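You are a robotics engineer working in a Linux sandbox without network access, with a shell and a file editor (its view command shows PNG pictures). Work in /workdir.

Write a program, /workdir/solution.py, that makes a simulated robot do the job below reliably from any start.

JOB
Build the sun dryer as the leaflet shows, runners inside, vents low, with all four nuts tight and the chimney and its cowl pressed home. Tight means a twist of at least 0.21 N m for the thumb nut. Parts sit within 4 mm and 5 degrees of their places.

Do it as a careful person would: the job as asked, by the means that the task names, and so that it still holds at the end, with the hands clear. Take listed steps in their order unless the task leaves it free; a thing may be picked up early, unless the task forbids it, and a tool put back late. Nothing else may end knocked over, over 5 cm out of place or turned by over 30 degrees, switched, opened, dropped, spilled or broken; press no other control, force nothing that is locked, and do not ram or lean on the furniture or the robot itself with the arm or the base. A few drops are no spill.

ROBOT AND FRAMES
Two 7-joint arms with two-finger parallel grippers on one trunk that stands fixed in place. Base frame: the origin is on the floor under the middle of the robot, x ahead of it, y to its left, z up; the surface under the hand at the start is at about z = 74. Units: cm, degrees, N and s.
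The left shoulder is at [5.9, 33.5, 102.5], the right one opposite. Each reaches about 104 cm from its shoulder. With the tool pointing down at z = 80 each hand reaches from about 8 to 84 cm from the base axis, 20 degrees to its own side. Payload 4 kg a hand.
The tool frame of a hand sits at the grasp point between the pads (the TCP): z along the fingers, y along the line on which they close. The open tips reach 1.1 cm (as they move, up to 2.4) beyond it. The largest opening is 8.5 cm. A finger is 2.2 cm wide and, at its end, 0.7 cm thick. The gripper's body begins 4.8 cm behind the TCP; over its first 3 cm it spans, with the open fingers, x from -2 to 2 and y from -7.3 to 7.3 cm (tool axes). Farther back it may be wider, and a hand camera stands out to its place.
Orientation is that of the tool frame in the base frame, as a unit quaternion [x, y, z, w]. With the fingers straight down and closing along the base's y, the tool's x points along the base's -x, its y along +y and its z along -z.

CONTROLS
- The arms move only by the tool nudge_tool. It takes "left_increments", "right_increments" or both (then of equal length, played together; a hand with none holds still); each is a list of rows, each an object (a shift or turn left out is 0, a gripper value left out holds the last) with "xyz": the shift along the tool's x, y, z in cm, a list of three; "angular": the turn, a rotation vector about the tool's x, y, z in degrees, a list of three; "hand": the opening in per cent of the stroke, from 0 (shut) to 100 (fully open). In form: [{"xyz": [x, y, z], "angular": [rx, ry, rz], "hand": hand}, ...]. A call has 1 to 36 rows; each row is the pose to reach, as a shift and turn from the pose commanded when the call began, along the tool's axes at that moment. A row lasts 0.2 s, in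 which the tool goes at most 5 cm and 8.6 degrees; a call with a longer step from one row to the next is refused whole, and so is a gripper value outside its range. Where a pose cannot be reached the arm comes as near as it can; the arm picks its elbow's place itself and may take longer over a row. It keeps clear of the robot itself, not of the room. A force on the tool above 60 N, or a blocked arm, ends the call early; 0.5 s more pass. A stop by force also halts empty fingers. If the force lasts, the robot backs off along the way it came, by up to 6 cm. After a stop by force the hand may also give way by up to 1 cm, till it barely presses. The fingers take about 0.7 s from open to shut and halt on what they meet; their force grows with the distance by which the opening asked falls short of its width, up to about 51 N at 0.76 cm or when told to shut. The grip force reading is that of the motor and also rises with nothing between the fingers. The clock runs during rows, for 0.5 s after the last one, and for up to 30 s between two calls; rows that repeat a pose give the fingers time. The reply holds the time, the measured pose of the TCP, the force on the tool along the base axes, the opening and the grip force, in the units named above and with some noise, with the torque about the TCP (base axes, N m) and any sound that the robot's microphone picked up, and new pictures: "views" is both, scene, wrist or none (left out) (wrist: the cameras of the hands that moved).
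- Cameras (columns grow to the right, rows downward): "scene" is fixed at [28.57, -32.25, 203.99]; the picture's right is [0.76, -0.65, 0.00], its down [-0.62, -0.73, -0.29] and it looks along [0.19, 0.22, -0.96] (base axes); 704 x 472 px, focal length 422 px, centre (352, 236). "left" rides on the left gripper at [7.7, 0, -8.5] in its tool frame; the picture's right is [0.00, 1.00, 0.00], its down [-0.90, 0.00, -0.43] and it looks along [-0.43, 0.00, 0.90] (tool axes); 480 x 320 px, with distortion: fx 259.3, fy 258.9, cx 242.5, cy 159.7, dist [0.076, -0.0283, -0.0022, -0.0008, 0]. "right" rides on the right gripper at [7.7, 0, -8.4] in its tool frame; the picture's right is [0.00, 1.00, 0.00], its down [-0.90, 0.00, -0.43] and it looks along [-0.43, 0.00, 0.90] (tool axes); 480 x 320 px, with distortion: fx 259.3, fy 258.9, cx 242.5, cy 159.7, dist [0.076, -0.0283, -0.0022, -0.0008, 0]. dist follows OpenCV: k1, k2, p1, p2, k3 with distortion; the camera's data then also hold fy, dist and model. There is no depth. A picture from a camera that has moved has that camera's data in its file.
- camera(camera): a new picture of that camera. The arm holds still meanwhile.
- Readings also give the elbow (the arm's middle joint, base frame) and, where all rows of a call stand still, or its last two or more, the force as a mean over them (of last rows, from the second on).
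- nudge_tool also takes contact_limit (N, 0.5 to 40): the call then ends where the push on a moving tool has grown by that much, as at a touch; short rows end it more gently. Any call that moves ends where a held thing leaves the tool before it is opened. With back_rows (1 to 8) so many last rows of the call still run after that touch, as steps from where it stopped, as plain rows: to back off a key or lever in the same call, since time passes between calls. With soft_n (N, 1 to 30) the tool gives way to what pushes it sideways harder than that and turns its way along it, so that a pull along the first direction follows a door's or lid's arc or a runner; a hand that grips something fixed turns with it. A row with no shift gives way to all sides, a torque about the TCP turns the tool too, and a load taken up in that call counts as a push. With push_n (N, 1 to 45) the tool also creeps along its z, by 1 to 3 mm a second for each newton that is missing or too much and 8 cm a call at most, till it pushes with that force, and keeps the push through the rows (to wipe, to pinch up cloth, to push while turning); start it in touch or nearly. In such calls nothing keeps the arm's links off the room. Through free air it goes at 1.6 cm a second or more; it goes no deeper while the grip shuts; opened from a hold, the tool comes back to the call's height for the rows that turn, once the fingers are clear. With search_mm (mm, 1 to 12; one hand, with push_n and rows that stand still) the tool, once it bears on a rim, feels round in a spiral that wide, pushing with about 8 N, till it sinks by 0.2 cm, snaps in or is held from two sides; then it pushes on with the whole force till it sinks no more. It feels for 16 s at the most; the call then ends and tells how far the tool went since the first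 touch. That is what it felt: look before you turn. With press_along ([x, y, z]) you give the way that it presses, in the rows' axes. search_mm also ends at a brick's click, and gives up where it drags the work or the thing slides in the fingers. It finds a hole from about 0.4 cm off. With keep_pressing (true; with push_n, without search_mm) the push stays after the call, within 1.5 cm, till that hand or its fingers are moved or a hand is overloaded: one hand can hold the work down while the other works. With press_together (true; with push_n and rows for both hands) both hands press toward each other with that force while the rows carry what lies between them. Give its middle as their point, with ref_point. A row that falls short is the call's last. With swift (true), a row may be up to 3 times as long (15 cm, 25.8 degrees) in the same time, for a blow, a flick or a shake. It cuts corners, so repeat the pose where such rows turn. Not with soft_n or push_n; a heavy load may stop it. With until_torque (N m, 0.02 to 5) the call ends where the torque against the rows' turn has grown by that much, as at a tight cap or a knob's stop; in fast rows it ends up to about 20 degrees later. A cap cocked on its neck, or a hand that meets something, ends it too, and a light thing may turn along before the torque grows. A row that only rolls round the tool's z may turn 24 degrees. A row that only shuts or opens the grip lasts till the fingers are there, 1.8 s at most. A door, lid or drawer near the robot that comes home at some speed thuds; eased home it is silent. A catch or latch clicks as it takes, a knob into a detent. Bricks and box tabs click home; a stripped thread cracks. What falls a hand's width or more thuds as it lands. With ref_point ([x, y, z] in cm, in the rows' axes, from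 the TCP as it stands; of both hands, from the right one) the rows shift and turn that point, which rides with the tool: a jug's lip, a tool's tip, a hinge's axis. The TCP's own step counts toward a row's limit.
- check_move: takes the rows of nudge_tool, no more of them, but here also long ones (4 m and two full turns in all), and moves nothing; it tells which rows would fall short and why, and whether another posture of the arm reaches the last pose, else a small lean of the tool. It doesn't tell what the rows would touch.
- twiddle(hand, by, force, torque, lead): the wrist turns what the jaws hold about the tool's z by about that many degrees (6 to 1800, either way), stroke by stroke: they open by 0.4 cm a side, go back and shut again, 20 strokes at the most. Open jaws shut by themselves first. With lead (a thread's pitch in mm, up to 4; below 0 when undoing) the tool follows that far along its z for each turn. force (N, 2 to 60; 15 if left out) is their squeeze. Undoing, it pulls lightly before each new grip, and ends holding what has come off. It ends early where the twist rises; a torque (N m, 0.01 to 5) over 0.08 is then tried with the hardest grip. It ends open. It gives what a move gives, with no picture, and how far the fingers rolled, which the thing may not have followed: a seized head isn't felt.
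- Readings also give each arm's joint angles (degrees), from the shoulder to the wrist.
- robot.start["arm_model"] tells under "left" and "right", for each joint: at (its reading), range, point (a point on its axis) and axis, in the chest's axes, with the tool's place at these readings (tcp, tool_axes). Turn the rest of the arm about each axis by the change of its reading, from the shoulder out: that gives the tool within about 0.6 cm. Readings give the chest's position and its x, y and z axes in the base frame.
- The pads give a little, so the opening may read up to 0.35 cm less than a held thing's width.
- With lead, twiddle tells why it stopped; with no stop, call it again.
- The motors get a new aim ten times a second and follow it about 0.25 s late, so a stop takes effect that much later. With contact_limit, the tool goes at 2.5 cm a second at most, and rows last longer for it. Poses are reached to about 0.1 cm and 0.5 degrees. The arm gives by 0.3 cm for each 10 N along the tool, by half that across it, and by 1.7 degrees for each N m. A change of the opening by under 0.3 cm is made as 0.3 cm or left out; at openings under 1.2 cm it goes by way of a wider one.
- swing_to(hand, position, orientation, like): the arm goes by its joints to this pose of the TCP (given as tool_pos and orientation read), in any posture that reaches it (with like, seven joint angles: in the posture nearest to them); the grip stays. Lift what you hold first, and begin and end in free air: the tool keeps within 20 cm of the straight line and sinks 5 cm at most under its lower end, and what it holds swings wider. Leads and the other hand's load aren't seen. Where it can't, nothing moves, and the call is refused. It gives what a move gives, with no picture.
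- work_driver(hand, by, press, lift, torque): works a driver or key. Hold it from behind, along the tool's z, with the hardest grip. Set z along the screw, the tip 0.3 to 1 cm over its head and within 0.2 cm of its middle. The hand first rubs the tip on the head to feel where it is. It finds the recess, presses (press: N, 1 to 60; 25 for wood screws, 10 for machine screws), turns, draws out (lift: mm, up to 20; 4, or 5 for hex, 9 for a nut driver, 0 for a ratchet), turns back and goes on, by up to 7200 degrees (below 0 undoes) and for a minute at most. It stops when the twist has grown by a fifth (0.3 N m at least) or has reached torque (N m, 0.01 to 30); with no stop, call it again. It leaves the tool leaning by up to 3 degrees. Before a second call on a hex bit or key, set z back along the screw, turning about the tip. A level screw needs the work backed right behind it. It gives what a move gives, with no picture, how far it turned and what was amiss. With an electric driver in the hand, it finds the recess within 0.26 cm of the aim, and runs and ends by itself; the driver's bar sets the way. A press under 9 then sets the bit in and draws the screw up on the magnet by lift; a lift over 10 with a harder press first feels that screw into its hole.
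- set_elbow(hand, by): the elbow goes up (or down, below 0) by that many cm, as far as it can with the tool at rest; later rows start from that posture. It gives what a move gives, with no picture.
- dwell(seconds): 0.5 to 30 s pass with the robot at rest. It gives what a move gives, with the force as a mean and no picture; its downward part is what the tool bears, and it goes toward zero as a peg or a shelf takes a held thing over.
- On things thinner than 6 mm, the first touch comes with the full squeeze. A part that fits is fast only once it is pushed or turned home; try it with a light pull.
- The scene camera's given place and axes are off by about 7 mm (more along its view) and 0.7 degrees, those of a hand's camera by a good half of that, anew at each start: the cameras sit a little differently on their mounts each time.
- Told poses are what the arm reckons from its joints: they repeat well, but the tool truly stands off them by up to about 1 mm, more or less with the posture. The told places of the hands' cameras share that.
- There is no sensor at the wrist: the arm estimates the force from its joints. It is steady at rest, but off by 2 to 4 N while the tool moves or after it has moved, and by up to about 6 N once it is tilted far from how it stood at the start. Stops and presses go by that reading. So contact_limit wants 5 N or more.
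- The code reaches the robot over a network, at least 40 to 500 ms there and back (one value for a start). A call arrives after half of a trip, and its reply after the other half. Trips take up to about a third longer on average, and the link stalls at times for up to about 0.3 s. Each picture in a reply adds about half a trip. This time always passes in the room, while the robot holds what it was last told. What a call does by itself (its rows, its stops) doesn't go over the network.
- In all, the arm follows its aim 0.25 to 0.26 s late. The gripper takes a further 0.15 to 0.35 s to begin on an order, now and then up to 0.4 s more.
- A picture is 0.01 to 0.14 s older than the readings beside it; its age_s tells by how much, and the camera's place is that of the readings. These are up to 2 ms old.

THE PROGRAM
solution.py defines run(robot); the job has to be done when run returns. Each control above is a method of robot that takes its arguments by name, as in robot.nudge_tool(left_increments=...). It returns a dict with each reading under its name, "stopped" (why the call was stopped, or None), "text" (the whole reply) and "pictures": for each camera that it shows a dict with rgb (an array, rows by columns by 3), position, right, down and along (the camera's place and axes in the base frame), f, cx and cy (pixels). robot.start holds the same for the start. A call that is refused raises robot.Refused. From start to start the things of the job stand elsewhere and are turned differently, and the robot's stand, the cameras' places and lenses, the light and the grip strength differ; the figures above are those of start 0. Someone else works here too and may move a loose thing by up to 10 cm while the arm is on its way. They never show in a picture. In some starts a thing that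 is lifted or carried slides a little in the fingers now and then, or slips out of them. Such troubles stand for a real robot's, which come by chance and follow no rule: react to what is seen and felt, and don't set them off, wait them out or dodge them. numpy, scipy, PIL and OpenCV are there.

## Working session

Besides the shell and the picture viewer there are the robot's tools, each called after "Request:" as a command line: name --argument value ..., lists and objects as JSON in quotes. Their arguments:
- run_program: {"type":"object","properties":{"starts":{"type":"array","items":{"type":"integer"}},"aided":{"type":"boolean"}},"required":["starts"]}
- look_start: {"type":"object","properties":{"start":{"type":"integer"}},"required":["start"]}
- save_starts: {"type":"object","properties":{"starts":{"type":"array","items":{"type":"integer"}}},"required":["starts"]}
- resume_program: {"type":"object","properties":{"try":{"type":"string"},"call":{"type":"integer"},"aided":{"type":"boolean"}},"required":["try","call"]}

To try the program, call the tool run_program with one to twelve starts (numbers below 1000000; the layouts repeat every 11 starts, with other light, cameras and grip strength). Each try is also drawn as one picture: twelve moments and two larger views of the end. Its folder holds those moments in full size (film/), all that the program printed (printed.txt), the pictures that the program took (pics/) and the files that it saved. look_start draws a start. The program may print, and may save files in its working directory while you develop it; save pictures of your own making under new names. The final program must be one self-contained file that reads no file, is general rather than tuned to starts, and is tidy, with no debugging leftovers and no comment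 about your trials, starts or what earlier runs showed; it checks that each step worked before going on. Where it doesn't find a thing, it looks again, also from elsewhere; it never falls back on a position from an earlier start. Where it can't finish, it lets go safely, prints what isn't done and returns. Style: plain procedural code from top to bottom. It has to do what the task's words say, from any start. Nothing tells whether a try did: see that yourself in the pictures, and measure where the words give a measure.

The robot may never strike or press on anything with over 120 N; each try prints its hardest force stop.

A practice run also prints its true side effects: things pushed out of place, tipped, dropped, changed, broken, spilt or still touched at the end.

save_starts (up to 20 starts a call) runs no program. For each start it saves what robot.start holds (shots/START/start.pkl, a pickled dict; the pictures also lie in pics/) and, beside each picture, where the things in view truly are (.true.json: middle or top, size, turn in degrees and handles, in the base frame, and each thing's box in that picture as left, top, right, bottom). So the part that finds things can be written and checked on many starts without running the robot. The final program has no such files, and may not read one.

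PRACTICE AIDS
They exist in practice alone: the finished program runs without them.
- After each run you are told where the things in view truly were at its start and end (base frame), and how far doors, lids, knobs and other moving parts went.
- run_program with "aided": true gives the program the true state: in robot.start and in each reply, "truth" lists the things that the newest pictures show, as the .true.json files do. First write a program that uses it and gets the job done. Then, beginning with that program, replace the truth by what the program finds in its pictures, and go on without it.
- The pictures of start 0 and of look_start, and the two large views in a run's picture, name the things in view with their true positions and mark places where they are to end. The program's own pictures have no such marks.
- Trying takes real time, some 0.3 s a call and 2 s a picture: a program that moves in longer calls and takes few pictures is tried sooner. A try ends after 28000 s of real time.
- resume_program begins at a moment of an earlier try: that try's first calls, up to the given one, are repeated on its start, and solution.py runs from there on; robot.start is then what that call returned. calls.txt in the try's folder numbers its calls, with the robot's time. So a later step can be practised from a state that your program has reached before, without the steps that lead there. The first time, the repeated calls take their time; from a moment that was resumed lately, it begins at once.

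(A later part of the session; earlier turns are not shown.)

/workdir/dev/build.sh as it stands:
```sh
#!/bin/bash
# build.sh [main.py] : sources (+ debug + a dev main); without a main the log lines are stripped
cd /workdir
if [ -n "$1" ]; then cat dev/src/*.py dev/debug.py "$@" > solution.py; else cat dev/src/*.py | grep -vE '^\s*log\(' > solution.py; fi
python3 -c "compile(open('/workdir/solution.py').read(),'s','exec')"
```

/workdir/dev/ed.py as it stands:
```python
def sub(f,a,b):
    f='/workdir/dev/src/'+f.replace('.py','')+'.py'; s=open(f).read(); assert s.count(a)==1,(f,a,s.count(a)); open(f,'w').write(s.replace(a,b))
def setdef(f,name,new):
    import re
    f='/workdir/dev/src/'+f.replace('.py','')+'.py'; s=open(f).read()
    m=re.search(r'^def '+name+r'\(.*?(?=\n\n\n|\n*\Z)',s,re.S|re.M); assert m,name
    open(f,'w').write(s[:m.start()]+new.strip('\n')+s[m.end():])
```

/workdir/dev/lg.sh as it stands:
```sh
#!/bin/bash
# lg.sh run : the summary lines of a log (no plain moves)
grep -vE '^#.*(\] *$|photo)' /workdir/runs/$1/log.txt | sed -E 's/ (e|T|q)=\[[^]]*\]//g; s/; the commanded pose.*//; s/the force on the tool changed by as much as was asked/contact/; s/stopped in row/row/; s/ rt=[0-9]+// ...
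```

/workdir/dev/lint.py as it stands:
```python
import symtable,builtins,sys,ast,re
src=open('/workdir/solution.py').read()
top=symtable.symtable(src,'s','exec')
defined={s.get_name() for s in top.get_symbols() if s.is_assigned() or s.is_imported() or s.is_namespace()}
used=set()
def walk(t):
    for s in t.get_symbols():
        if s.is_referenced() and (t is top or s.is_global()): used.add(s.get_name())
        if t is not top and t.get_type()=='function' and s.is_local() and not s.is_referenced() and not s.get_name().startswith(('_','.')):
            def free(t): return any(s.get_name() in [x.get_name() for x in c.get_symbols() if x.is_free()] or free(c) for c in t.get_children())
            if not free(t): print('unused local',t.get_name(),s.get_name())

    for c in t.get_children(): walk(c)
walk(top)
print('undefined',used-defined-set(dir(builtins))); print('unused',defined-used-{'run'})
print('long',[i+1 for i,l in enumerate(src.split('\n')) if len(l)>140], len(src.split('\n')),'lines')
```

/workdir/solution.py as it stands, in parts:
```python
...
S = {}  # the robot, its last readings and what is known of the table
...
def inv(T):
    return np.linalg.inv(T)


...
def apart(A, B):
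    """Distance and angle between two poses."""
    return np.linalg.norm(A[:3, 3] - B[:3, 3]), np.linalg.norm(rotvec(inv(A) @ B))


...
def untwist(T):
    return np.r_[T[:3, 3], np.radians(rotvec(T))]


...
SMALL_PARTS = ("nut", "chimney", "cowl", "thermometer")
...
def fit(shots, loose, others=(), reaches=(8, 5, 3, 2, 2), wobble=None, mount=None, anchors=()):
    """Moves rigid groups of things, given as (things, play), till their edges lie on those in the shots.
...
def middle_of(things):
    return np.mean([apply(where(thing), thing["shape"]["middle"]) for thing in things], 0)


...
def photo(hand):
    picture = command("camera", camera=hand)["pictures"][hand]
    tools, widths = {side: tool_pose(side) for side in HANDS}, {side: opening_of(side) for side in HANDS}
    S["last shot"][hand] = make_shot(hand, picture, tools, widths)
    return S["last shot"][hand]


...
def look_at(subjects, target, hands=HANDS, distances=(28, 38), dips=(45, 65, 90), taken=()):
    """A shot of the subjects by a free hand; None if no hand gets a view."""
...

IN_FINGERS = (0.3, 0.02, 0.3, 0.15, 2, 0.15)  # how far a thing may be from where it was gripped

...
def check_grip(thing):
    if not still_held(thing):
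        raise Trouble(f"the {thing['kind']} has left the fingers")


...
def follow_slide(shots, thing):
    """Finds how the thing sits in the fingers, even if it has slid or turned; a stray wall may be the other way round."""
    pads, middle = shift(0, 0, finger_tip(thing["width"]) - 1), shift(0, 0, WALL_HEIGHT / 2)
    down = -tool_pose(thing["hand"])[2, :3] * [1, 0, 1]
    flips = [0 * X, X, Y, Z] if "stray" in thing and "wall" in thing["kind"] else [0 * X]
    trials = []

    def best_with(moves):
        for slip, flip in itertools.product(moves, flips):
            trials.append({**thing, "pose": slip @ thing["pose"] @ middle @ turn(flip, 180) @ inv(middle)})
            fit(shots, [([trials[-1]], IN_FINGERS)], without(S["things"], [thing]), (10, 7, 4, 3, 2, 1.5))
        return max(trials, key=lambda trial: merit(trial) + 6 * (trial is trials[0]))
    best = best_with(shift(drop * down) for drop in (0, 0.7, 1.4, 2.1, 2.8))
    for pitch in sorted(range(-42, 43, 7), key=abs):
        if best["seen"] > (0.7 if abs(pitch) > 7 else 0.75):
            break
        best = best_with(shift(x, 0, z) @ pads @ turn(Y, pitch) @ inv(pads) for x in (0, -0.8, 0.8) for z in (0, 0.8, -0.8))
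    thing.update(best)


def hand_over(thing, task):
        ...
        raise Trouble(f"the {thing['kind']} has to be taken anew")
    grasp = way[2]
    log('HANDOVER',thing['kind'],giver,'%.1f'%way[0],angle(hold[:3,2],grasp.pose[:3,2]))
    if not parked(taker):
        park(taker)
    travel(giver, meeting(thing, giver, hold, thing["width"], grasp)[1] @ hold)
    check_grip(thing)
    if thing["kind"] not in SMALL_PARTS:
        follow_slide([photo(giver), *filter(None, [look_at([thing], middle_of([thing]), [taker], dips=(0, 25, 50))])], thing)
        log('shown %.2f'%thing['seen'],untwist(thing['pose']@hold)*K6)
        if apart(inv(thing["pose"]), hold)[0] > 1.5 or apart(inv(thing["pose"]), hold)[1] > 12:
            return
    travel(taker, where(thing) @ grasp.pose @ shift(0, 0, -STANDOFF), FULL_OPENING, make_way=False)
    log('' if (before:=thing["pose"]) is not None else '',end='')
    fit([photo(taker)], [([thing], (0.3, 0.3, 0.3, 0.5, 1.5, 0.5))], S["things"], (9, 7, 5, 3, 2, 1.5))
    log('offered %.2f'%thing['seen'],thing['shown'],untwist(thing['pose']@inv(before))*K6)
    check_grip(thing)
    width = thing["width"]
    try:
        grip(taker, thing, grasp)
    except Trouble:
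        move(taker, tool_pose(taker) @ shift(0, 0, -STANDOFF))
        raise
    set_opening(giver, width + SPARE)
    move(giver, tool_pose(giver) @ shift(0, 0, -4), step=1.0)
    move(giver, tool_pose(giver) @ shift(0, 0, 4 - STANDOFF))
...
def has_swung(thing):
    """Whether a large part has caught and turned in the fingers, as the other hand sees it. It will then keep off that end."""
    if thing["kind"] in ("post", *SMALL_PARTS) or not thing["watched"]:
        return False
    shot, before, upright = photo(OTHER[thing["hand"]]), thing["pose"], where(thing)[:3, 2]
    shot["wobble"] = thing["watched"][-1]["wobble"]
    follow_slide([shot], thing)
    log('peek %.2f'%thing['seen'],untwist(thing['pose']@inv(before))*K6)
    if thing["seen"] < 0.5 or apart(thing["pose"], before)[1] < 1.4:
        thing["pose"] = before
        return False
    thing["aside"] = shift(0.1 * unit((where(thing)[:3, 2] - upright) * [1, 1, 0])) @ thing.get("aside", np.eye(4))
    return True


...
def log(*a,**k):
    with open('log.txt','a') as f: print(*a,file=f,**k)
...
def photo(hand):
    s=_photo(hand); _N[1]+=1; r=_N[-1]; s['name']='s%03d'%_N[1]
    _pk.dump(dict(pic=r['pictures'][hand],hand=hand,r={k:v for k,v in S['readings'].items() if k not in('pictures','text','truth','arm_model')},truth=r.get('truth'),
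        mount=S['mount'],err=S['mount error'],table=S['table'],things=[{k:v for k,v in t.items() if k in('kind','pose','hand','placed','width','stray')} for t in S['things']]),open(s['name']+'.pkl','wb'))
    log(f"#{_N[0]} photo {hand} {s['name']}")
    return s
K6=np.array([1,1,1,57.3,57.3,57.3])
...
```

```bash
cd /workdir/dev; cat > e1.py <<'EOF'
exec(open('/workdir/dev/ed.py').read())
sub('70_handling','IN_FINGERS = (0.3, 0.02, 0.3, 0.15, 2, 0.15)  # how far a thing may be from where it was gripped','IN_FINGERS = (0.3, 0.08, 0.3, 0.15, 2, 0.15)  # how far a thing may seem to be from where it was gripped')
sub('70_handling','''    thing.update(best)
''','''    thing.update(best if best["seen"] > min(0.65, trials[0]["seen"] + 0.15) else trials[0])


def has_shifted(shots, thing):
    """Measures how the thing sits in the fingers. Says whether that is much other than it was taken to be."""
    hold = inv(thing["pose"])
    follow_slide(shots, thing)
    log('shown %.2f'%thing['seen'],untwist(thing['pose']@hold)*K6)
    distance, turned = apart(inv(thing["pose"]), hold)
    return distance > 1.5 or turned > 12
''')
sub('70_handling','''        follow_slide([photo(giver), *filter(None, [look_at([thing], middle_of([thing]), [taker], dips=(0, 25, 50))])], thing)
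        log('shown %.2f'%thing['seen'],untwist(thing['pose']@hold)*K6)
        if apart(inv(thing["pose"]), hold)[0] > 1.5 or apart(inv(thing["pose"]), hold)[1] > 12:
            return
''','''        if has_shifted([photo(giver), *filter(None, [look_at([thing], middle_of([thing]), [taker], dips=(0, 25, 50))])], thing):
            return
''')
sub('70_handling','''    fit([photo(taker)], [([thing], (0.3, 0.3, 0.3, 0.5, 1.5, 0.5))], S["things"], (9, 7, 5, 3, 2, 1.5))
    log('offered %.2f'%thing['seen'],thing['shown'],untwist(thing['pose']@inv(before))*K6)
    check_grip(thing)
''','''    shots = [photo(taker)]
    fit(shots, [([thing], (0.3, 0.3, 0.3, 0.5, 1.5, 0.5))], S["things"], (9, 7, 5, 3, 2, 1.5))
    log('offered %.2f'%thing['seen'],thing['shown'],untwist(thing['pose']@inv(before))*K6)
    check_grip(thing)
    if thing["seen"] < 0.5:
        thing["pose"] = inv(hold)
        if has_shifted(shots + [photo(giver)], thing):
            return
''')
sub('75_placing','''    if thing["kind"] in ("post", *SMALL_PARTS) or not thing["watched"]:''','''    if thing["kind"] in ("post", "heat plate", *SMALL_PARTS) or not thing["watched"]:''')
EOF
python3 e1.py; cd ..; dev/build.sh; python3 dev/lint.py | grep -v "unused local"; awk 'length>130{print NR": "length}' solution.py; for r in 57 59 52; do dev/lg.sh 028_start$r 200 | awk '/PLAN heat plate/{p=1} p{print} /STEP DONE heat/{exit}'; done; grep -A12 "PLAN heat" runs/028_start59/log.txt | tail -1 | cut -c1-50; awk '/PLAN heat plate/{p=1} p{print} /STEP DONE heat/{exit}' runs/028_start59/log.txt | grep lower | sed -E 's/ q=.*//' | cut -c1-230
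```

```text
undefined set()
unused set()
long [] 2261 lines
PLAN heat plate transfer left 0.6 slant 0 (0.6, 2.1, 0.75, 0.0)
pre-grasp heat plate 0.95 148.0 [ 0.08 0.01 -0. -0.04 -0. 0.12]
#197 t=407.3 advance/install/travel l nudge n=29 p=[66.63, 34.76, 94.05] F=[0.2, 1.1, 2.1] w=0.0 row 5 (left hand): the held thing left the tool
TROUBLE the left hand did not get there (row 5 (left hand): the held thing left the tool
FOUND AGAIN heat plate 2 0.85 [66.83 34.65 73.99] tip 0 False
PLAN heat plate transfer left 0.8 slant 0 (0.6, 2.1, 0.75, 0.0)
pre-grasp heat plate 0.95 148.0 [-0.01 -0.06 0. -0.03 -0.01 -0.09]
#209 t=426.8 advance/install/travel l nudge n=29 p=[66.94, 34.55, 93.19] F=[-0.6, 1.1, 0.7] w=0.0 row 4 (left hand): the held thing left the tool
TROUBLE the left hand did not get there (row 4 (left hand): the held thing left the tool
FOUND AGAIN heat plate 2 0.87 [67.4 34.61 73.98] tip 0 False
PLAN heat plate transfer left 0.9 slant 0 (0.6, 2.1, 0.75, 0.0)
pre-grasp heat plate 0.95 148.0 [ 0.06 0. 0. -0.03 -0.01 -0.08]
in hand 2 0.91 240.0 [-0.23 0. 0. -0.04 -0.1 -0.07] host 0.73 all 0.71 [-0.01 0.01 -0.03 -0.01 0.01 0.08]
peek 0.84 [ 0.01 0. 0.02 -0.02 -0.03 -0.03]
lowered False [-0.02 -0.02 0.01 0.21 0.04 -0.26]
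placed 0.89 heat plate 94.0 [ 0.01 -0.02 0.29 -0.06 -0.3 -0.12]
STEP DONE heat plate
PLAN heat plate transfer left 0.6 slant 0 (0.6, 2.1, 0.75, 0.0)
pre-grasp heat plate 0.95 150.0 [-0.1 -0.03 -0. 0.02 0.01 -0.09]
in hand 2 0.87 228.0 [-0.07 -0. 0.01 0.09 0.12 -0.03] host 0.72 all 0.73 [ 0.03 0.04 -0.02 -0.01 0.02 0.02]
peek 0.81 [ 0.06 0. 0.02 -0. -0.2 0. ]
lowered False [-0.01 0.03 -0.03 -0.04 0.2 0.08]
placed 0.95 heat plate 95.0 [-0. 0.01 0.32 -0.36 0.09 0.07]
STEP DONE heat plate
PLAN heat plate transfer left 0.5 slant 0 (0.6, 2.1, 0.75, 0.0)
pre-grasp heat plate 0.94 153.0 [-0.06 0.01 -0. -0.03 0. 0.08]
in hand 2 0.92 243.0 [-0.24 0.01 0.04 0.03 0.06 -0.12] host 0.40 all 0.58 [-0. 0. 0.03 0. -0.02 -0.07]
peek 0.80 [-0. 0. 0.06 -0. -0.33 0.02]
lowered False [-0.01 0.02 -0.01 -0.01 0.06 0.03]
placed 0.89 heat plate 94.0 [ 0.01 -0.03 0.32 -0.03 -0.05 0.23]
STEP DONE heat plate
#187 photo right s055
#188 t=379.0 rt=504 advance/install/lower l nudge n=7 {'contact_limit': 9} p=[50.14, -14.2, 93.32] e=[0.02, -0.0, 0.05, 0.13, -0.17, 0.18] F=[1.1, -0.2, -4.0] T=[0.2, 0.16, -0.08] w=0.6
#189 t=386.0 rt=510 advance/install/lower l nudge n=32 {'contact_limit': 7} p=[50.16, -14.21, 87.03] e=[0.04, -0.01, -0.04, 0.13, 0.31, 0.12] F=[-0.1, -1.4, -4.2] T=[0.35, -0.05, 0.19] w=0.6
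#190 t=389.3 rt=514 advance/install/lower l nudge n=13 {'contact_limit': 7} p=[50.1, -14.84, 86.42] e=[-0.02, 0.01, 0.03, -0.29, 0.04, 0.08] F=[-0.7, -1.8, -2.7] T=[0.39, -0.11, 0.1] w=0.6
#192 t=393.1 rt=520 advance/install/lower l nudge n=15 {'contact_limit': 9} p=[50.15, -14.85, 79.36] e=[0.03, 0.0, 0.07, 0.2, 0.04, 0.08] F=[0.0, -1.8, -0.4] T=[0.56, 0.09, 0.32] w=0.6
lowered False [-0.01  0.03 -0.03 -0.04  0.2   0.08]
```

```bash
cd /workdir; dev/build.sh /dev/null; df -h /workdir | tail -1; du -sh runs
```

```text
/dev/vda        252G   23G   59G  29% /
22G	runs
```

Request:
run_program --starts '[61,62,63,64,65,66,67,68,69,70,71]' --aided true

```text
start 61: the program ran to its end; ended at 1570 s after 423 calls; force stops 0; side effects: none; picture: runs/029_start61/film.png
truly, at the start (base frame, cm): dryer base middle [49.2, -15.4, 75.2], turned -90.0 degrees; corner post middle [33.5, -37.8, 82.4], turned -90.0 degrees; corner post middle [38.7, -37.9, 82.4], turned -90.0 degrees; corner post middle [43.9, -37.9, 82.4], turned -90.0 degrees; corner post middle [49.1, -38.0, 82.4], turned -90.0 degrees; end wall middle [66.7, -21.5, 80.3], turned 73.0 degrees; vented wall middle [73.8, -23.7, 80.3], turned -107.0 degrees; end wall middle [69.9, -22.5, 80.3], turned 73.0 degrees; vented wall middle [77.0, -24.7, 80.3], turned -107.0 degrees; heat plate middle [65.5, 31.9, 75.4], turned -94.0 degrees; drying screen middle [33.8, -58.1, 75.4], turned -94.0 degrees; drying screen middle [72.5, -54.3, 75.4], turned -57.0 degrees; glazed lid middle [39.0, 35.8, 75.9], turned 79.0 degrees; thermometer middle [37.4, 11.1, 75.7], turned -104.0 degrees; thumb nut middle [28.0, 8.2, 74.8], turned 133.0 degrees; thumb nut middle [71.0, 3.0, 74.8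], turned -65.0 degrees
truly, at the end (base frame, cm): dryer base middle [49.2, -15.4, 75.2], turned -90.0 degrees; corner post middle [58.4, -28.7, 82.2], turned 88.0 degrees; corner post middle [40.1, -2.2, 82.2], turned -91.0 degrees; corner post middle [39.9, -28.5, 82.2], turned -2.0 degrees; end wall middle [49.2, -28.2, 81.9], turned 0.0 degrees; vented wall middle [58.4, -15.5, 81.9], turned -90.0 degrees; vented wall middle [40.0, -15.3, 81.9], turned -90.0 degrees; heat plate middle [49.3, -15.4, 77.8], turned -90.0 degrees; drying screen middle [49.2, -15.4, 82.2], turned -90.0 degrees; drying screen middle [49.3, -15.5, 85.0], turned -90.0 degrees; glazed lid middle [49.3, -15.4, 89.3], turned -90.0 degrees; thermometer middle [49.4, -7.6, 88.3], turned -104.0 degrees; thumb nut middle [58.4, -28.7, 89.4], turned 22.0 degrees; thumb nut middle [58.5, -2.3, 89.4], turned -98.0 degrees; thumb nut middle [40.1, -2.2, 89.4], turned 35.0 degrees; thumb nut middle [39.9, -28.5, 89.4], turned 131.0 degrees
The sun dryer is built.

start 62: the program ran to its end; ended at 1674 s after 439 calls; force stops 0; side effects: none; picture: runs/029_start62/film.png
truly, at the start (base frame, cm): dryer base middle [50.4, -9.4, 75.2], turned -90.0 degrees; corner post middle [46.6, -31.2, 82.4], turned -99.0 degrees; corner post middle [51.7, -32.1, 82.4], turned -99.0 degrees; corner post middle [56.8, -32.9, 82.4], turned -99.0 degrees; corner post middle [62.0, -33.7, 82.4], turned -99.0 degrees; end wall middle [68.5, -3.5, 80.3], turned 89.0 degrees; vented wall middle [76.0, -3.6, 80.3], turned -91.0 degrees; end wall middle [71.9, -3.6, 80.3], turned 89.0 degrees; vented wall middle [79.4, -3.7, 80.3], turned -91.0 degrees; heat plate middle [67.5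, 36.2, 75.4], turned -84.0 degrees; drying screen middle [36.4, -55.2, 75.4], turned -82.0 degrees; drying screen middle [72.3, -59.0, 75.4], turned -128.0 degrees; glazed lid middle [37.9, 35.9, 75.9], turned -87.0 degrees; thermometer middle [29.8, 10.5, 75.7], turned -23.0 degrees; thumb nut middle [71.4, 10.7, 74.8], turned 129.0 degrees; thumb nut middle [34.0, -6.9, 74.8], turned 28.0 degrees
truly, at the end (base frame, cm): dryer base middle [50.4, -9.4, 75.2], turned -90.0 degrees; corner post middle [41.2, 3.8, 82.2], turned -92.0 degrees; corner post middle [41.1, -22.5, 82.2], turned 0.0 degrees; corner post middle [59.5, -22.7, 82.2], turned 88.0 degrees; corner post middle [59.6, 3.7, 82.2], turned 179.0 degrees; end wall middle [50.3, -22.2, 81.9], turned 0.0 degrees; vented wall middle [59.5, -9.4, 81.9], turned -90.0 degrees; end wall middle [50.4, 3.3, 81.9], turned 180.0 degrees; vented wall middle [41.2, -9.3, 81.9], turned -90.0 degrees; heat plate middle [50.4, -9.5, 77.8], turned -90.0 degrees; drying screen middle [50.3, -9.4, 85.0], turned -91.0 degrees; drying screen middle [50.3, -9.3, 82.2], turned -90.0 degrees; glazed lid middle [50.4, -9.4, 89.3], turned -90.0 degrees; thermometer middle [50.5, -1.6, 88.3], turned -68.0 degrees; thumb nut middle [59.6, 3.7, 89.4], turned 87.0 degrees; thumb nut middle [41.2, 3.8, 89.4], turned 33.0 degrees
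the end wall did not go in
the fingers closed to 0.0 cm on the nut
the nut was not where it had been
The sun dryer is built.

start 63: the program ran to its end; ended at 1819 s after 489 calls; force stops 0; side effects: none; picture: runs/029_start63/film.png
truly, at the start (base frame, cm): dryer base middle [50.9, -6.4, 75.2], turned -87.0 degrees; corner post middle [45.6, -28.5, 82.4], turned -88.0 degrees; corner post middle [50.8, -28.3, 82.4], turned -88.0 degrees; corner post middle [56.0, -28.1, 82.4], turned -88.0 degrees; corner post middle [61.2, -28.0, 82.4], turned -88.0 degrees; end wall middle [67.1, -8.0, 80.3], turned 90.0 degrees; vented wall middle [74.5, -8.1, 80.3], turned -90.0 degrees; end wall middle [70.5, -8.1, 80.3], turned 90.0 degrees; vented wall middle [77.9, -8.1, 80.3], turned -90.0 degrees; heat plate middle [63.3, 47.3, 75.4], turned 88.0 degrees; drying screen middle [36.7, -49.5, 75.4], turned -81.0 degrees; drying screen middle [64.5, -53.4, 75.4], turned -49.0 degrees; glazed lid middle [38.3, 41.3, 75.9], turned -86.0 degrees; thermometer middle [33.1, 7.1, 75.2], turned 97.0 degrees; thumb nut middle [32.5, 10.8, 74.8], turned -112.0 degrees; thumb nut middle [78.7, 17.0, 74.8], turned 74.0 degrees
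truly, at the end (base frame, cm): dryer base middle [50.9, -6.4, 75.2], turned -87.0 degrees; corner post middle [41.0, 6.2, 82.2], turned -89.0 degrees; corner post middle [42.4, -20.1, 82.2], turned 1.0 degrees; corner post middle [59.4, 7.2, 82.2], turned -178.0 degrees; corner post middle [60.8, -19.1, 82.2], turned 91.0 degrees; end wall middle [51.6, -19.2, 81.9], turned 3.0 degrees; vented wall middle [60.1, -6.0, 81.9], turned -87.0 degrees; end wall middle [50.3, 6.3, 81.9], turned -177.0 degrees; vented wall middle [41.7, -6.9, 81.9], turned -87.0 degrees; heat plate middle [50.9, -6.5, 77.8], turned 93.0 degrees; drying screen middle [50.9, -6.5, 85.0], turned -87.0 degrees; drying screen middle [50.9, -6.4, 82.2], turned -87.0 degrees; glazed lid middle [50.9, -6.5, 89.3], turned -87.0 degrees; thermometer middle [50.6, 1.3, 88.3], turned -98.0 degrees; thumb nut middle [60.8, -19.1, 89.4], turned -136.0 degrees; thumb nut middle [42.4, -20.1, 89.4], turned -14.0 degrees
the heat plate has left the fingers
the heat plate did not go in
The sun dryer is built.

start 64: the program ran to its end; ended at 1493 s after 362 calls; force stops 0; side effects: none; picture: runs/029_start64/film.png
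truly, at the start (base frame, cm): dryer base middle [45.1, -19.5, 75.2], turned -88.0 degrees; corner post middle [35.4, -43.1, 82.4], turned -94.0 degrees; corner post middle [40.6, -43.5, 82.4], turned -94.0 degrees; corner post middle [45.8, -43.8, 82.4], turned -94.0 degrees; corner post middle [51.0, -44.2, 82.4], turned -94.0 degrees; end wall middle [63.7, -27.1, 80.3], turned 85.0 degrees; vented wall middle [71.2, -27.9, 80.3], turned -95.0 degrees; end wall middle [67.1, -27.5, 80.3], turned 85.0 degrees; vented wall middle [74.5, -28.2, 80.3], turned -95.0 degrees; heat plate middle [59.9, 23.5, 75.4], turned 104.0 degrees; drying screen middle [28.7, -64.4, 75.4], turned -95.0 degrees; drying screen middle [49.4, -73.0, 75.4], turned 95.0 degrees; glazed lid middle [32.2, 24.4, 75.9], turned -84.0 degrees; thermometer middle [26.8, -16.4, 75.2], turned 29.0 degrees; thumb nut middle [32.8, 3.3, 74.8], turned -117.0 degrees; thumb nut middle [62.0, -0.4, 74.8], turned 146.0 degrees
truly, at the end (base frame, cm): dryer base middle [45.1, -19.5, 75.2], turned -88.0 degrees; corner post middle [54.9, -32.3, 82.2], turned 90.0 degrees; corner post middle [35.5, -6.6, 82.2], turned -89.0 degrees; corner post middle [36.5, -33.1, 82.2], turned 0.0 degrees; end wall middle [45.7, -32.3, 81.9], turned 3.0 degrees; vented wall middle [54.3, -19.1, 81.9], turned -87.0 degrees; end wall middle [44.7, -6.7, 81.9], turned -178.0 degrees; vented wall middle [35.9, -19.8, 81.9], turned -88.0 degrees; heat plate middle [45.2, -19.4, 77.8], turned 92.0 degrees; drying screen middle [45.2, -19.4, 82.2], turned -88.0 degrees; drying screen middle [45.2, -19.4, 85.0], turned 92.0 degrees; glazed lid middle [45.3, -19.4, 89.3], turned -88.0 degrees; thermometer middle [26.8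, -16.4, 75.2], turned 29.0 degrees; thumb nut middle [35.5, -6.6, 89.4], turned -135.0 degrees; thumb nut middle [53.8, -5.9, 89.4], turned 91.0 degrees; thumb nut middle [54.9, -32.3, 89.4], turned -97.0 degrees
no free way for the left hand
no free way for the left hand
no free way for the left hand
no free way for the left hand
no free way for the left hand
no free way for the left hand
no free way for the left hand
no free way for the left hand
no free way for the left hand
Not built in: chimney, thermometer, cowl

start 65: the program ran to its end; ended at 1729 s after 441 calls; force stops 0; side effects: none; picture: runs/029_start65/film.png
truly, at the start (base frame, cm): dryer base middle [55.6, -20.8, 75.2], turned -91.0 degrees; corner post middle [54.9, -46.4, 82.4], turned -84.0 degrees; corner post middle [60.1, -45.8, 82.4], turned -84.0 degrees; corner post middle [65.3, -45.3, 82.4], turned -84.0 degrees; corner post middle [70.4, -44.7, 82.4], turned -84.0 degrees; end wall middle [75.4, -22.9, 80.3], turned 88.0 degrees; vented wall middle [82.9, -23.2, 80.3], turned -92.0 degrees; end wall middle [78.8, -23.1, 80.3], turned 88.0 degrees; vented wall middle [86.3, -23.3, 80.3], turned -92.0 degrees; heat plate middle [73.5, 27.4, 75.4], turned -77.0 degrees; drying screen middle [39.4, -63.8, 75.4], turned -91.0 degrees; drying screen middle [71.8, -66.4, 75.4], turned 134.0 degrees; glazed lid middle [44.8, 29.5, 75.9], turned 83.0 degrees; thermometer middle [36.2, -22.9, 75.7], turned -74.0 degrees; thumb nut middle [35.9, 1.3, 74.8], turned 167.0 degrees; thumb nut middle [29.4, -3.1, 74.8], turned 20.0 degrees
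truly, at the end (base frame, cm): dryer base middle [55.6, -20.8, 75.2], turned -91.0 degrees; corner post middle [64.9, -7.7, 82.2], turned 178.0 degrees; corner post middle [64.7, -34.0, 82.2], turned 88.0 degrees; corner post middle [46.5, -7.5, 82.2], turned -92.0 degrees; corner post middle [46.2, -33.8, 82.2], turned -2.0 degrees; end wall middle [55.4, -33.5, 81.9], turned 0.0 degrees; vented wall middle [46.4, -20.6, 81.9], turned -91.0 degrees; end wall middle [55.7, -8.0, 81.9], turned 179.0 degrees; vented wall middle [64.8, -20.9, 81.9], turned -91.0 degrees; heat plate middle [55.6, -20.8, 77.8], turned -91.0 degrees; drying screen middle [55.5, -20.8, 82.2], turned -91.0 degrees; drying screen middle [55.6, -20.7, 85.0], turned -91.0 degrees; glazed lid middle [55.6, -20.8, 89.3], turned -91.0 degrees; thermometer middle [55.8, -13.0, 88.3], turned -30.0 degrees; thumb nut middle [64.7, -34.0, 89.4], turned 83.0 degrees; thumb nut middle [64.9, -7.7, 89.4], turned -52.0 degrees
the vented wall did not go in
the screen did not go in
The sun dryer is built.

start 66: the program ran to its end; ended at 1599 s after 436 calls; force stops 0; side effects: none; picture: runs/029_start66/film.png
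truly, at the start (base frame, cm): dryer base middle [49.2, -9.9, 75.2], turned -85.0 degrees; corner post middle [50.0, -32.5, 82.4], turned -90.0 degrees; corner post middle [55.2, -32.5, 82.4], turned -90.0 degrees; corner post middle [60.4, -32.5, 82.4], turned -90.0 degrees; corner post middle [65.6, -32.4, 82.4], turned -90.0 degrees; end wall middle [69.3, -6.9, 80.3], turned 105.0 degrees; vented wall middle [76.4, -5.0, 80.3], turned -75.0 degrees; end wall middle [72.5, -6.0, 80.3], turned 105.0 degrees; vented wall middle [79.7, -4.1, 80.3], turned -75.0 degrees; heat plate middle [64.5, 33.8, 75.4], turned -89.0 degrees; drying screen middle [35.9, -54.5, 75.4], turned -86.0 degrees; drying screen middle [68.8, -53.5, 75.4], turned -54.0 degrees; glazed lid middle [39.4, 40.6, 75.9], turned -84.0 degrees; thermometer middle [35.2, 15.9, 75.7], turned -135.0 degrees; thumb nut middle [25.1, 11.2, 74.8], turned -129.0 degrees; thumb nut middle [46.8, 13.3, 76.0], turned 115.0 degrees
truly, at the end (base frame, cm): dryer base middle [49.2, -9.9, 75.2], turned -85.0 degrees; corner post middle [38.9, 2.5, 82.2], turned -87.0 degrees; corner post middle [57.3, 4.0, 82.2], turned -177.0 degrees; corner post middle [59.3, -22.3, 82.2], turned 93.0 degrees; corner post middle [41.1, -23.7, 82.2], turned 3.0 degrees; end wall middle [48.2, 2.9, 81.9], turned -175.0 degrees; vented wall middle [58.3, -9.1, 81.9], turned -85.0 degrees; end wall middle [50.2, -22.6, 81.9], turned 5.0 degrees; vented wall middle [40.0, -10.6, 81.9], turned -85.0 degrees; heat plate middle [49.2, -9.9, 77.8], turned -85.0 degrees; drying screen middle [49.2, -9.9, 82.2], turned -85.0 degrees; drying screen middle [49.1, -9.7, 85.0], turned -86.0 degrees; glazed lid middle [49.2, -9.8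, 89.3], turned -85.0 degrees; thermometer middle [48.5, -2.0, 88.3], turned -175.0 degrees; thumb nut middle [38.9, 2.5, 89.4], turned -176.0 degrees; thumb nut middle [57.3, 4.0, 89.4], turned 89.0 degrees
the screen did not go in
the screen did not go in
no free way for the left hand
no free way for the left hand
no free way for the left hand
no free way for the left hand
The sun dryer is built.

start 67: the program ran to its end; ended at 1717 s after 436 calls; force stops 0; side effects: none; picture: runs/029_start67/film.png
truly, at the start (base frame, cm): dryer base middle [51.4, -8.6, 75.2], turned -89.0 degrees; corner post middle [51.9, -29.0, 82.4], turned -90.0 degrees; corner post middle [57.1, -29.0, 82.4], turned -90.0 degrees; corner post middle [62.3, -29.0, 82.4], turned -90.0 degrees; corner post middle [67.5, -29.0, 82.4], turned -90.0 degrees; end wall middle [68.1, -8.4, 80.3], turned 90.0 degrees; vented wall middle [75.5, -8.4, 80.3], turned -90.0 degrees; end wall middle [71.5, -8.4, 80.3], turned 90.0 degrees; vented wall middle [78.9, -8.4, 80.3], turned -90.0 degrees; heat plate middle [65.3, 30.4, 75.4], turned -177.0 degrees; drying screen middle [38.5, -50.2, 75.4], turned -86.0 degrees; drying screen middle [63.9, -53.6, 75.4], turned 110.0 degrees; glazed lid middle [38.6, 35.1, 75.9], turned -86.0 degrees; thermometer middle [32.0, -10.5, 75.7], turned -163.0 degrees; thumb nut middle [24.9, 13.3, 74.8], turned -122.0 degrees; thumb nut middle [45.6, 14.3, 74.8], turned 140.0 degrees
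truly, at the end (base frame, cm): dryer base middle [51.4, -8.6, 75.2], turned -89.0 degrees; corner post middle [60.3, 4.8, 82.2], turned 180.0 degrees; corner post middle [41.9, 4.4, 82.2], turned -90.0 degrees; end wall middle [51.1, 4.2, 81.9], turned -179.0 degrees; vented wall middle [60.6, -8.4, 81.9], turned -89.0 degrees; end wall middle [51.7, -21.4, 81.9], turned 1.0 degrees; vented wall middle [42.2, -8.8, 81.9], turned -89.0 degrees; heat plate middle [51.5, -8.7, 77.8], turned 91.0 degrees; drying screen middle [51.4, -8.5, 82.2], turned -89.0 degrees; drying screen middle [51.4, -8.5, 85.0], turned 91.0 degrees; glazed lid middle [51.4, -8.6, 89.3], turned -88.0 degrees; thermometer middle [51.2, -0.8, 88.3], turned 152.0 degrees; thumb nut middle [41.9, 4.4, 89.4], turned 170.0 degrees; thumb nut middle [60.9, -21.6, 89.4], turned 84.0 degrees; thumb nut middle [42.5, -21.9, 89.4], turned -38.0 degrees; thumb nut middle [60.3, 4.8, 89.4], turned -108.0 degrees
the post has to be taken in another way
The sun dryer is built.

start 68: the program ran to its end; ended at 1702 s after 432 calls; force stops 0; side effects: none; picture: runs/029_start68/film.png
truly, at the start (base frame, cm): dryer base middle [50.0, -15.0, 75.2], turned -90.0 degrees; corner post middle [45.1, -36.3, 82.4], turned -99.0 degrees; corner post middle [50.2, -37.1, 82.4], turned -99.0 degrees; corner post middle [55.3, -37.9, 82.4], turned -99.0 degrees; corner post middle [60.5, -38.8, 82.4], turned -99.0 degrees; end wall middle [67.4, -24.2, 80.3], turned 95.0 degrees; vented wall middle [74.8, -23.5, 80.3], turned -85.0 degrees; end wall middle [70.8, -23.9, 80.3], turned 95.0 degrees; vented wall middle [78.2, -23.2, 80.3], turned -85.0 degrees; heat plate middle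 [66.6, 34.8, 75.4], turned -116.0 degrees; drying screen middle [33.6, -66.8, 75.4], turned 96.0 degrees; drying screen middle [63.4, -62.1, 75.4], turned 15.0 degrees; glazed lid middle [38.3, 36.6, 75.9], turned -98.0 degrees; thermometer middle [27.6, -21.2, 75.7], turned -5.0 degrees; thumb nut middle [41.9, 13.9, 74.8], turned -74.0 degrees; thumb nut middle [76.2, 2.4, 74.8], turned 134.0 degrees
truly, at the end (base frame, cm): dryer base middle [50.0, -15.0, 75.2], turned -90.0 degrees; corner post middle [40.8, -1.8, 82.2], turned -92.0 degrees; corner post middle [59.2, -28.2, 82.2], turned 88.0 degrees; corner post middle [59.2, -1.8, 82.2], turned 178.0 degrees; corner post middle [40.8, -28.2, 82.2], turned -2.0 degrees; end wall middle [50.0, -2.2, 81.9], turned -180.0 degrees; vented wall middle [59.2, -15.0, 81.9], turned -90.0 degrees; end wall middle [50.0, -27.8, 81.9], turned 0.0 degrees; vented wall middle [40.8, -14.9, 81.9], turned -90.0 degrees; heat plate middle [50.1, -15.1, 77.8], turned 90.0 degrees; drying screen middle [50.0, -14.9, 85.0], turned 90.0 degrees; drying screen middle [50.1, -15.0, 82.2], turned 90.0 degrees; glazed lid middle [50.1, -14.9, 89.3], turned -90.0 degrees; thermometer middle [50.1, -7.1, 88.3], turned 40.0 degrees; thumb nut middle [59.2, -28.2, 89.4], turned -139.0 degrees; thumb nut middle [40.8, -28.2, 89.4], turned 80.0 degrees
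The sun dryer is built.

start 69: the program ran to its end; ended at 1594 s after 426 calls; force stops 0; side effects: none; picture: runs/029_start69/film.png
truly, at the start (base frame, cm): dryer base middle [49.8, -14.1, 75.2], turned -96.0 degrees; corner post middle [40.8, -38.2, 82.4], turned -86.0 degrees; corner post middle [46.0, -37.8, 82.4], turned -86.0 degrees; corner post middle [51.2, -37.4, 82.4], turned -86.0 degrees; corner post middle [56.4, -37.1, 82.4], turned -86.0 degrees; end wall middle [69.5, -26.5, 80.3], turned 119.0 degrees; vented wall middle [76.1, -22.9, 80.3], turned -61.0 degrees; end wall middle [72.5, -24.8, 80.3], turned 119.0 degrees; vented wall middle [79.0, -21.2, 80.3], turned -61.0 degrees; heat plate middle [63.9, 28.6, 75.4], turned 104.0 degrees; drying screen middle [37.8, -57.7, 75.4], turned -91.0 degrees; drying screen middle [69.2, -59.0, 75.4], turned -69.0 degrees; glazed lid middle [36.3, 35.9, 75.9], turned 79.0 degrees; thermometer middle [28.5, -27.1, 75.7], turned 120.0 degrees; thumb nut middle [34.3, 5.7, 74.8], turned -89.0 degrees; thumb nut middle [68.2, -3.1, 74.8], turned -39.0 degrees
truly, at the end (base frame, cm): dryer base middle [49.8, -14.1, 75.2], turned -96.0 degrees; corner post middle [57.5, -28.2, 82.2], turned 82.0 degrees; corner post middle [39.2, -26.3, 82.2], turned -8.0 degrees; corner post middle [42.0, 0.0, 82.2], turned -97.0 degrees; corner post middle [60.3, -1.9, 82.2], turned 173.0 degrees; end wall middle [51.1, -1.4, 81.9], turned 174.0 degrees; vented wall middle [58.9, -15.1, 81.9], turned -96.0 degrees; end wall middle [48.5, -26.9, 81.9], turned -6.0 degrees; vented wall middle [40.6, -13.2, 81.9], turned -96.0 degrees; heat plate middle [49.7, -14.2, 77.8], turned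 84.0 degrees; drying screen middle [49.8, -14.1, 82.2], turned -96.0 degrees; drying screen middle [49.8, -14.0, 85.0], turned -96.0 degrees; glazed lid middle [49.8, -14.1, 89.3], turned -96.0 degrees; thermometer middle [50.7, -6.4, 88.3], turned 161.0 degrees; thumb nut middle [60.3, -1.9, 89.4], turned -147.0 degrees; thumb nut middle [57.5, -28.2, 89.4], turned -108.0 degrees
the nut has to be taken in another way
swing_to was refused: it found no way there; nothing moved
The sun dryer is built.

start 70: the program ran to its end; ended at 1764 s after 444 calls; force stops 0; side effects: none; picture: runs/029_start70/film.png
truly, at the start (base frame, cm): dryer base middle [50.0, -15.0, 75.2], turned -90.0 degrees; corner post middle [39.0, -35.5, 82.4], turned -94.0 degrees; corner post middle [44.1, -35.8, 82.4], turned -94.0 degrees; corner post middle [49.3, -36.2, 82.4], turned -94.0 degrees; corner post middle [54.5, -36.5, 82.4], turned -94.0 degrees; end wall middle [67.4, -15.2, 80.3], turned 72.0 degrees; vented wall middle [74.4, -17.6, 80.3], turned -108.0 degrees; end wall middle [70.6, -16.3, 80.3], turned 72.0 degrees; vented wall middle [77.7, -18.6, 80.3], turned -108.0 degrees; heat plate middle [67.5, 25.8, 75.4], turned 79.0 degrees; drying screen middle [38.2, -66.1, 75.4], turned -86.0 degrees; drying screen middle [69.2, -56.6, 75.4], turned -51.0 degrees; glazed lid middle [43.7, 29.4, 75.9], turned 91.0 degrees; thermometer middle [26.2, 2.8, 75.7], turned 93.0 degrees; thumb nut middle [68.2, 1.9, 74.8], turned -29.0 degrees; thumb nut middle [25.2, 14.5, 74.8], turned 93.0 degrees
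truly, at the end (base frame, cm): dryer base middle [50.0, -15.0, 75.2], turned -90.0 degrees; corner post middle [59.2, -28.2, 82.2], turned 88.0 degrees; corner post middle [59.2, -1.8, 82.2], turned 179.0 degrees; corner post middle [40.8, -1.8, 82.2], turned -91.0 degrees; corner post middle [40.8, -28.1, 82.2], turned -1.0 degrees; end wall middle [50.0, -27.8, 81.9], turned 0.0 degrees; vented wall middle [59.2, -15.0, 81.9], turned -90.0 degrees; end wall middle [50.0, -2.2, 81.9], turned -180.0 degrees; vented wall middle [40.8, -14.9, 81.9], turned -90.0 degrees; heat plate middle [50.1, -15.0, 77.8], turned 90.0 degrees; drying screen middle [50.0, -14.9, 82.2], turned -90.0 degrees; drying screen middle [49.9, -14.9, 85.0], turned -90.0 degrees; glazed lid middle [50.0, -15.0, 89.3], turned -90.0 degrees; thermometer middle [50.1, -7.3, 88.3], turned 137.0 degrees; thumb nut middle [40.8, -1.8, 89.4], turned -98.0 degrees; thumb nut middle [59.2, -28.2, 89.4], turned -19.0 degrees
the post did not go in
The sun dryer is built.

start 71: the program ran to its end; ended at 1670 s after 444 calls; force stops 0; side effects: none; picture: runs/029_start71/film.png
truly, at the start (base frame, cm): dryer base middle [55.0, -13.4, 75.2], turned -91.0 degrees; corner post middle [58.8, -38.3, 82.4], turned -86.0 degrees; corner post middle [64.0, -37.9, 82.4], turned -86.0 degrees; corner post middle [69.2, -37.5, 82.4], turned -86.0 degrees; corner post middle [74.4, -37.1, 82.4], turned -86.0 degrees; end wall middle [70.5, -15.0, 80.3], turned 94.0 degrees; vented wall middle [77.9, -14.5, 80.3], turned -86.0 degrees; end wall middle [73.9, -14.8, 80.3], turned 94.0 degrees; vented wall middle [81.3, -14.3, 80.3], turned -86.0 degrees; heat plate middle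 [70.9, 30.9, 75.4], turned 155.0 degrees; drying screen middle [44.5, -60.2, 75.4], turned 83.0 degrees; drying screen middle [72.8, -56.5, 75.4], turned 154.0 degrees; glazed lid middle [43.0, 31.7, 75.9], turned -90.0 degrees; thermometer middle [36.6, -14.7, 75.7], turned 96.0 degrees; thumb nut middle [54.5, 9.7, 76.0], turned -165.0 degrees; thumb nut middle [76.2, 12.3, 74.8], turned 175.0 degrees
truly, at the end (base frame, cm): dryer base middle [55.0, -13.4, 75.2], turned -91.0 degrees; corner post middle [45.6, -26.5, 82.2], turned -3.0 degrees; corner post middle [64.0, -26.7, 82.2], turned 88.0 degrees; corner post middle [46.0, -0.1, 82.2], turned -92.0 degrees; end wall middle [54.8, -26.2, 81.9], turned -1.0 degrees; vented wall middle [45.8, -13.4, 81.9], turned -91.0 degrees; end wall middle [55.1, -0.6, 81.9], turned 179.0 degrees; vented wall middle [64.2, -13.6, 81.9], turned -91.0 degrees; heat plate middle [55.0, -13.6, 77.8], turned 89.0 degrees; drying screen middle [55.0, -13.4, 82.2], turned 90.0 degrees; drying screen middle [55.0, -13.4, 85.0], turned -91.0 degrees; glazed lid middle [55.0, -13.5, 89.3], turned -90.0 degrees; thermometer middle [55.1, -5.7, 88.3], turned 143.0 degrees; thumb nut middle [46.0, -0.1, 89.4], turned 161.0 degrees; thumb nut middle [45.6, -26.5, 89.4], turned 82.0 degrees; thumb nut middle [64.4, -0.3, 89.4], turned -93.0 degrees
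the post has to be taken in another way
The sun dryer is built.
```

```bash
cd /workdir; dev/lg.sh 029_start64 200 | awk '/STEP DONE nut/{p=1} p' | head -12; awk '/STEP DONE nut/{p=1} p' runs/029_start64/log.txt | grep '^#' | sed -E 's/ (e|F|T)=\[[^]]*\]//g' | cut -c1-200 | head; echo; dev/lg.sh 029_start66 200 | grep -B6 -A8 "no free way" | head -40; echo; dev/lg.sh 029_start69 200 | grep -B6 -A6 "REFUSED" | head -30
```

```text
STEP DONE nut
CHECKPOINT 8 call 359
PLAN chimney pick_to_hand_over left 0.5 slant 8 (3.2, 4.7, 0.75, 0.4)
TROUBLE no free way for the left hand
PLAN chimney pick_to_hand_over left 2.5 slant 8 (3.2, 4.7, 0.75, 0.4)
TROUBLE no free way for the left hand
PLAN chimney pick_to_hand_over left 8.5 slant 8 (3.2, 4.7, 0.75, 0.4)
TROUBLE no free way for the left hand
PLAN chimney pick_to_hand_over left 18.5 slant 8 (3.2, 4.7, 0.75, 0.4)
TROUBLE no free way for the left hand
PLAN chimney pick_to_hand_over left 32.5 slant 8 (3.2, 4.7, 0.75, 0.4)
TROUBLE no free way for the left hand
#360 t=1460.6 rt=2548 look_before_grasp/travel/park r nudge n=5  p=[48.02, -45.83, 105.95] w=4.16 q=[-1, 18, 23, 83, -7, 80, -96] 
#361 t=1492.1 rt=2689 put_away/park l nudge n=1  p=[47.94, 46.01, 106.02] w=4.21 q=[-17, 18, 1, 82, -1, 80, 38] 
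#362 t=1493.3 rt=2690 put_away/park r nudge n=3  p=[48.03, -46.04, 106.05] w=4.16 q=[-4, 18, 19, 82, -6, 81, -77] 

#364 t=1324.4 advance/tighten/spin_nut r twidd n=0 p=[59.38, -22.28, 91.64] F=[1.3, 0.0, 0.1] w=4.29 fingers rolled: 930.0 strokes: 6
#365 t=1384.5 advance/tighten/spin_nut r twidd n=0 p=[59.35, -22.2, 91.4] F=[1.7, -1.0, 0.0] w=4.37 fingers rolled: 720.0 strokes: 5
#366 t=1440.4 advance/tighten/spin_nut r twidd n=0 p=[59.31, -22.3, 91.29] F=[1.9, 0.6, -0.2] w=4.33 the twist at the wrist rose to the torque asked for fingers rolled: 502.0 strokes: 5
STEP DONE nut
CHECKPOINT 8 call 372
PLAN chimney transfer left 4.7 slant 22 (3.2, 4.7, 0.75, 0.4)
TROUBLE no free way for the left hand
PLAN chimney transfer left 5.2 slant 32 (3.2, 4.7, 0.75, 0.4)
TROUBLE no free way for the left hand
PLAN chimney transfer left 6.7 slant 22 (3.2, 4.7, 0.75, 0.4)
TROUBLE no free way for the left hand
PLAN chimney transfer left 7.2 slant 32 (3.2, 4.7, 0.75, 0.4)
TROUBLE no free way for the left hand
PLAN chimney transfer right 7.2 slant 2 (3.2, 4.7, 0.75, 0.0)
pre-grasp chimney 0.84 116.0 [ 0. -0.03 -0.02 -0.43 0.03 -0.02]
in hand 2 0.79 174.0 [ 0.02 0.01 0.02 -0. 0.02 0. ] host 0.89 all 0.86 [-0.07 0.15 0.08 -0. -0.03 -0.31]
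lowered False [ 0.05 0. -0.04 -0.16 -0.17 -0.38]
placed 0.94 chimney 64.0 [ 0.15 0.02 0.08 0.03 0.23 -0.38]
#392 t=1503.4 build/advance/press_home r nudge n=15 p=[49.83, -17.34, 98.65] F=[0.3, 0.4, 1.1] w=2.17 row 10 (right hand): contact
#393 t=1506.2 advance/press_home/press r nudge n=8 p=[49.89, -17.28, 98.43] F=[-7.2, -3.4, 44.2] w=2.24 heard: snap
#394 t=1507.3 build/advance/press_home r nudge n=2 p=[49.81, -17.44, 101.74] F=[1.7, -0.3, 0.7] w=2.09 row 2 (right hand): the held thing left the tool

#382 t=1503.5 advance/press_home/press r nudge n=8 p=[49.23, -22.16, 98.39] F=[-10.6, -2.4, 45.4] w=2.05 heard: snap
#383 t=1504.7 build/advance/press_home r nudge n=2 p=[49.31, -21.99, 101.49] F=[0.0, 1.2, -2.2] w=2.09 row 2 (right hand): the held thing left the tool
STEP DONE chimney
CHECKPOINT 9 call 383
PLAN thermometer transfer left 0.7 slant 0 (4.0, 5.5, 0.75, 0.0)
#385 t=1513.5 pick_up/look_before_grasp/travel l nudge n=27 p=[30.15, -26.26, 106.05] F=[-0.9, -0.4, -0.5] w=8.53 left hand out of reach, approached as far as the arm can: row 21 (row 21: the arm woul
REFUSED swing_to swing_to was refused: it found no way there; nothing moved
TROUBLE swing_to was refused: it found no way there; nothing moved
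PLAN thermometer transfer left 0.7 slant 0 (4.0, 5.5, 0.75, 0.0)
pre-grasp thermometer 0.91 40.0 [-0.12 -0.12 -0. -0.04 0.03 0.03]
in hand 2 0.84 84.0 [-0.06 -0. 0.19 -0.02 -1.16 -0. ] host 0.96 all 0.91 [-0.08 -0.09 -0.01 -0.04 0.06 -0.07]
lowered False [-0.01 0.01 0.03 -0.13 0.12 -0.14]
placed 0.91 thermometer 40.0 [ 0.02 -0.04 -0.01 0.21 0.16 -0.14]
```

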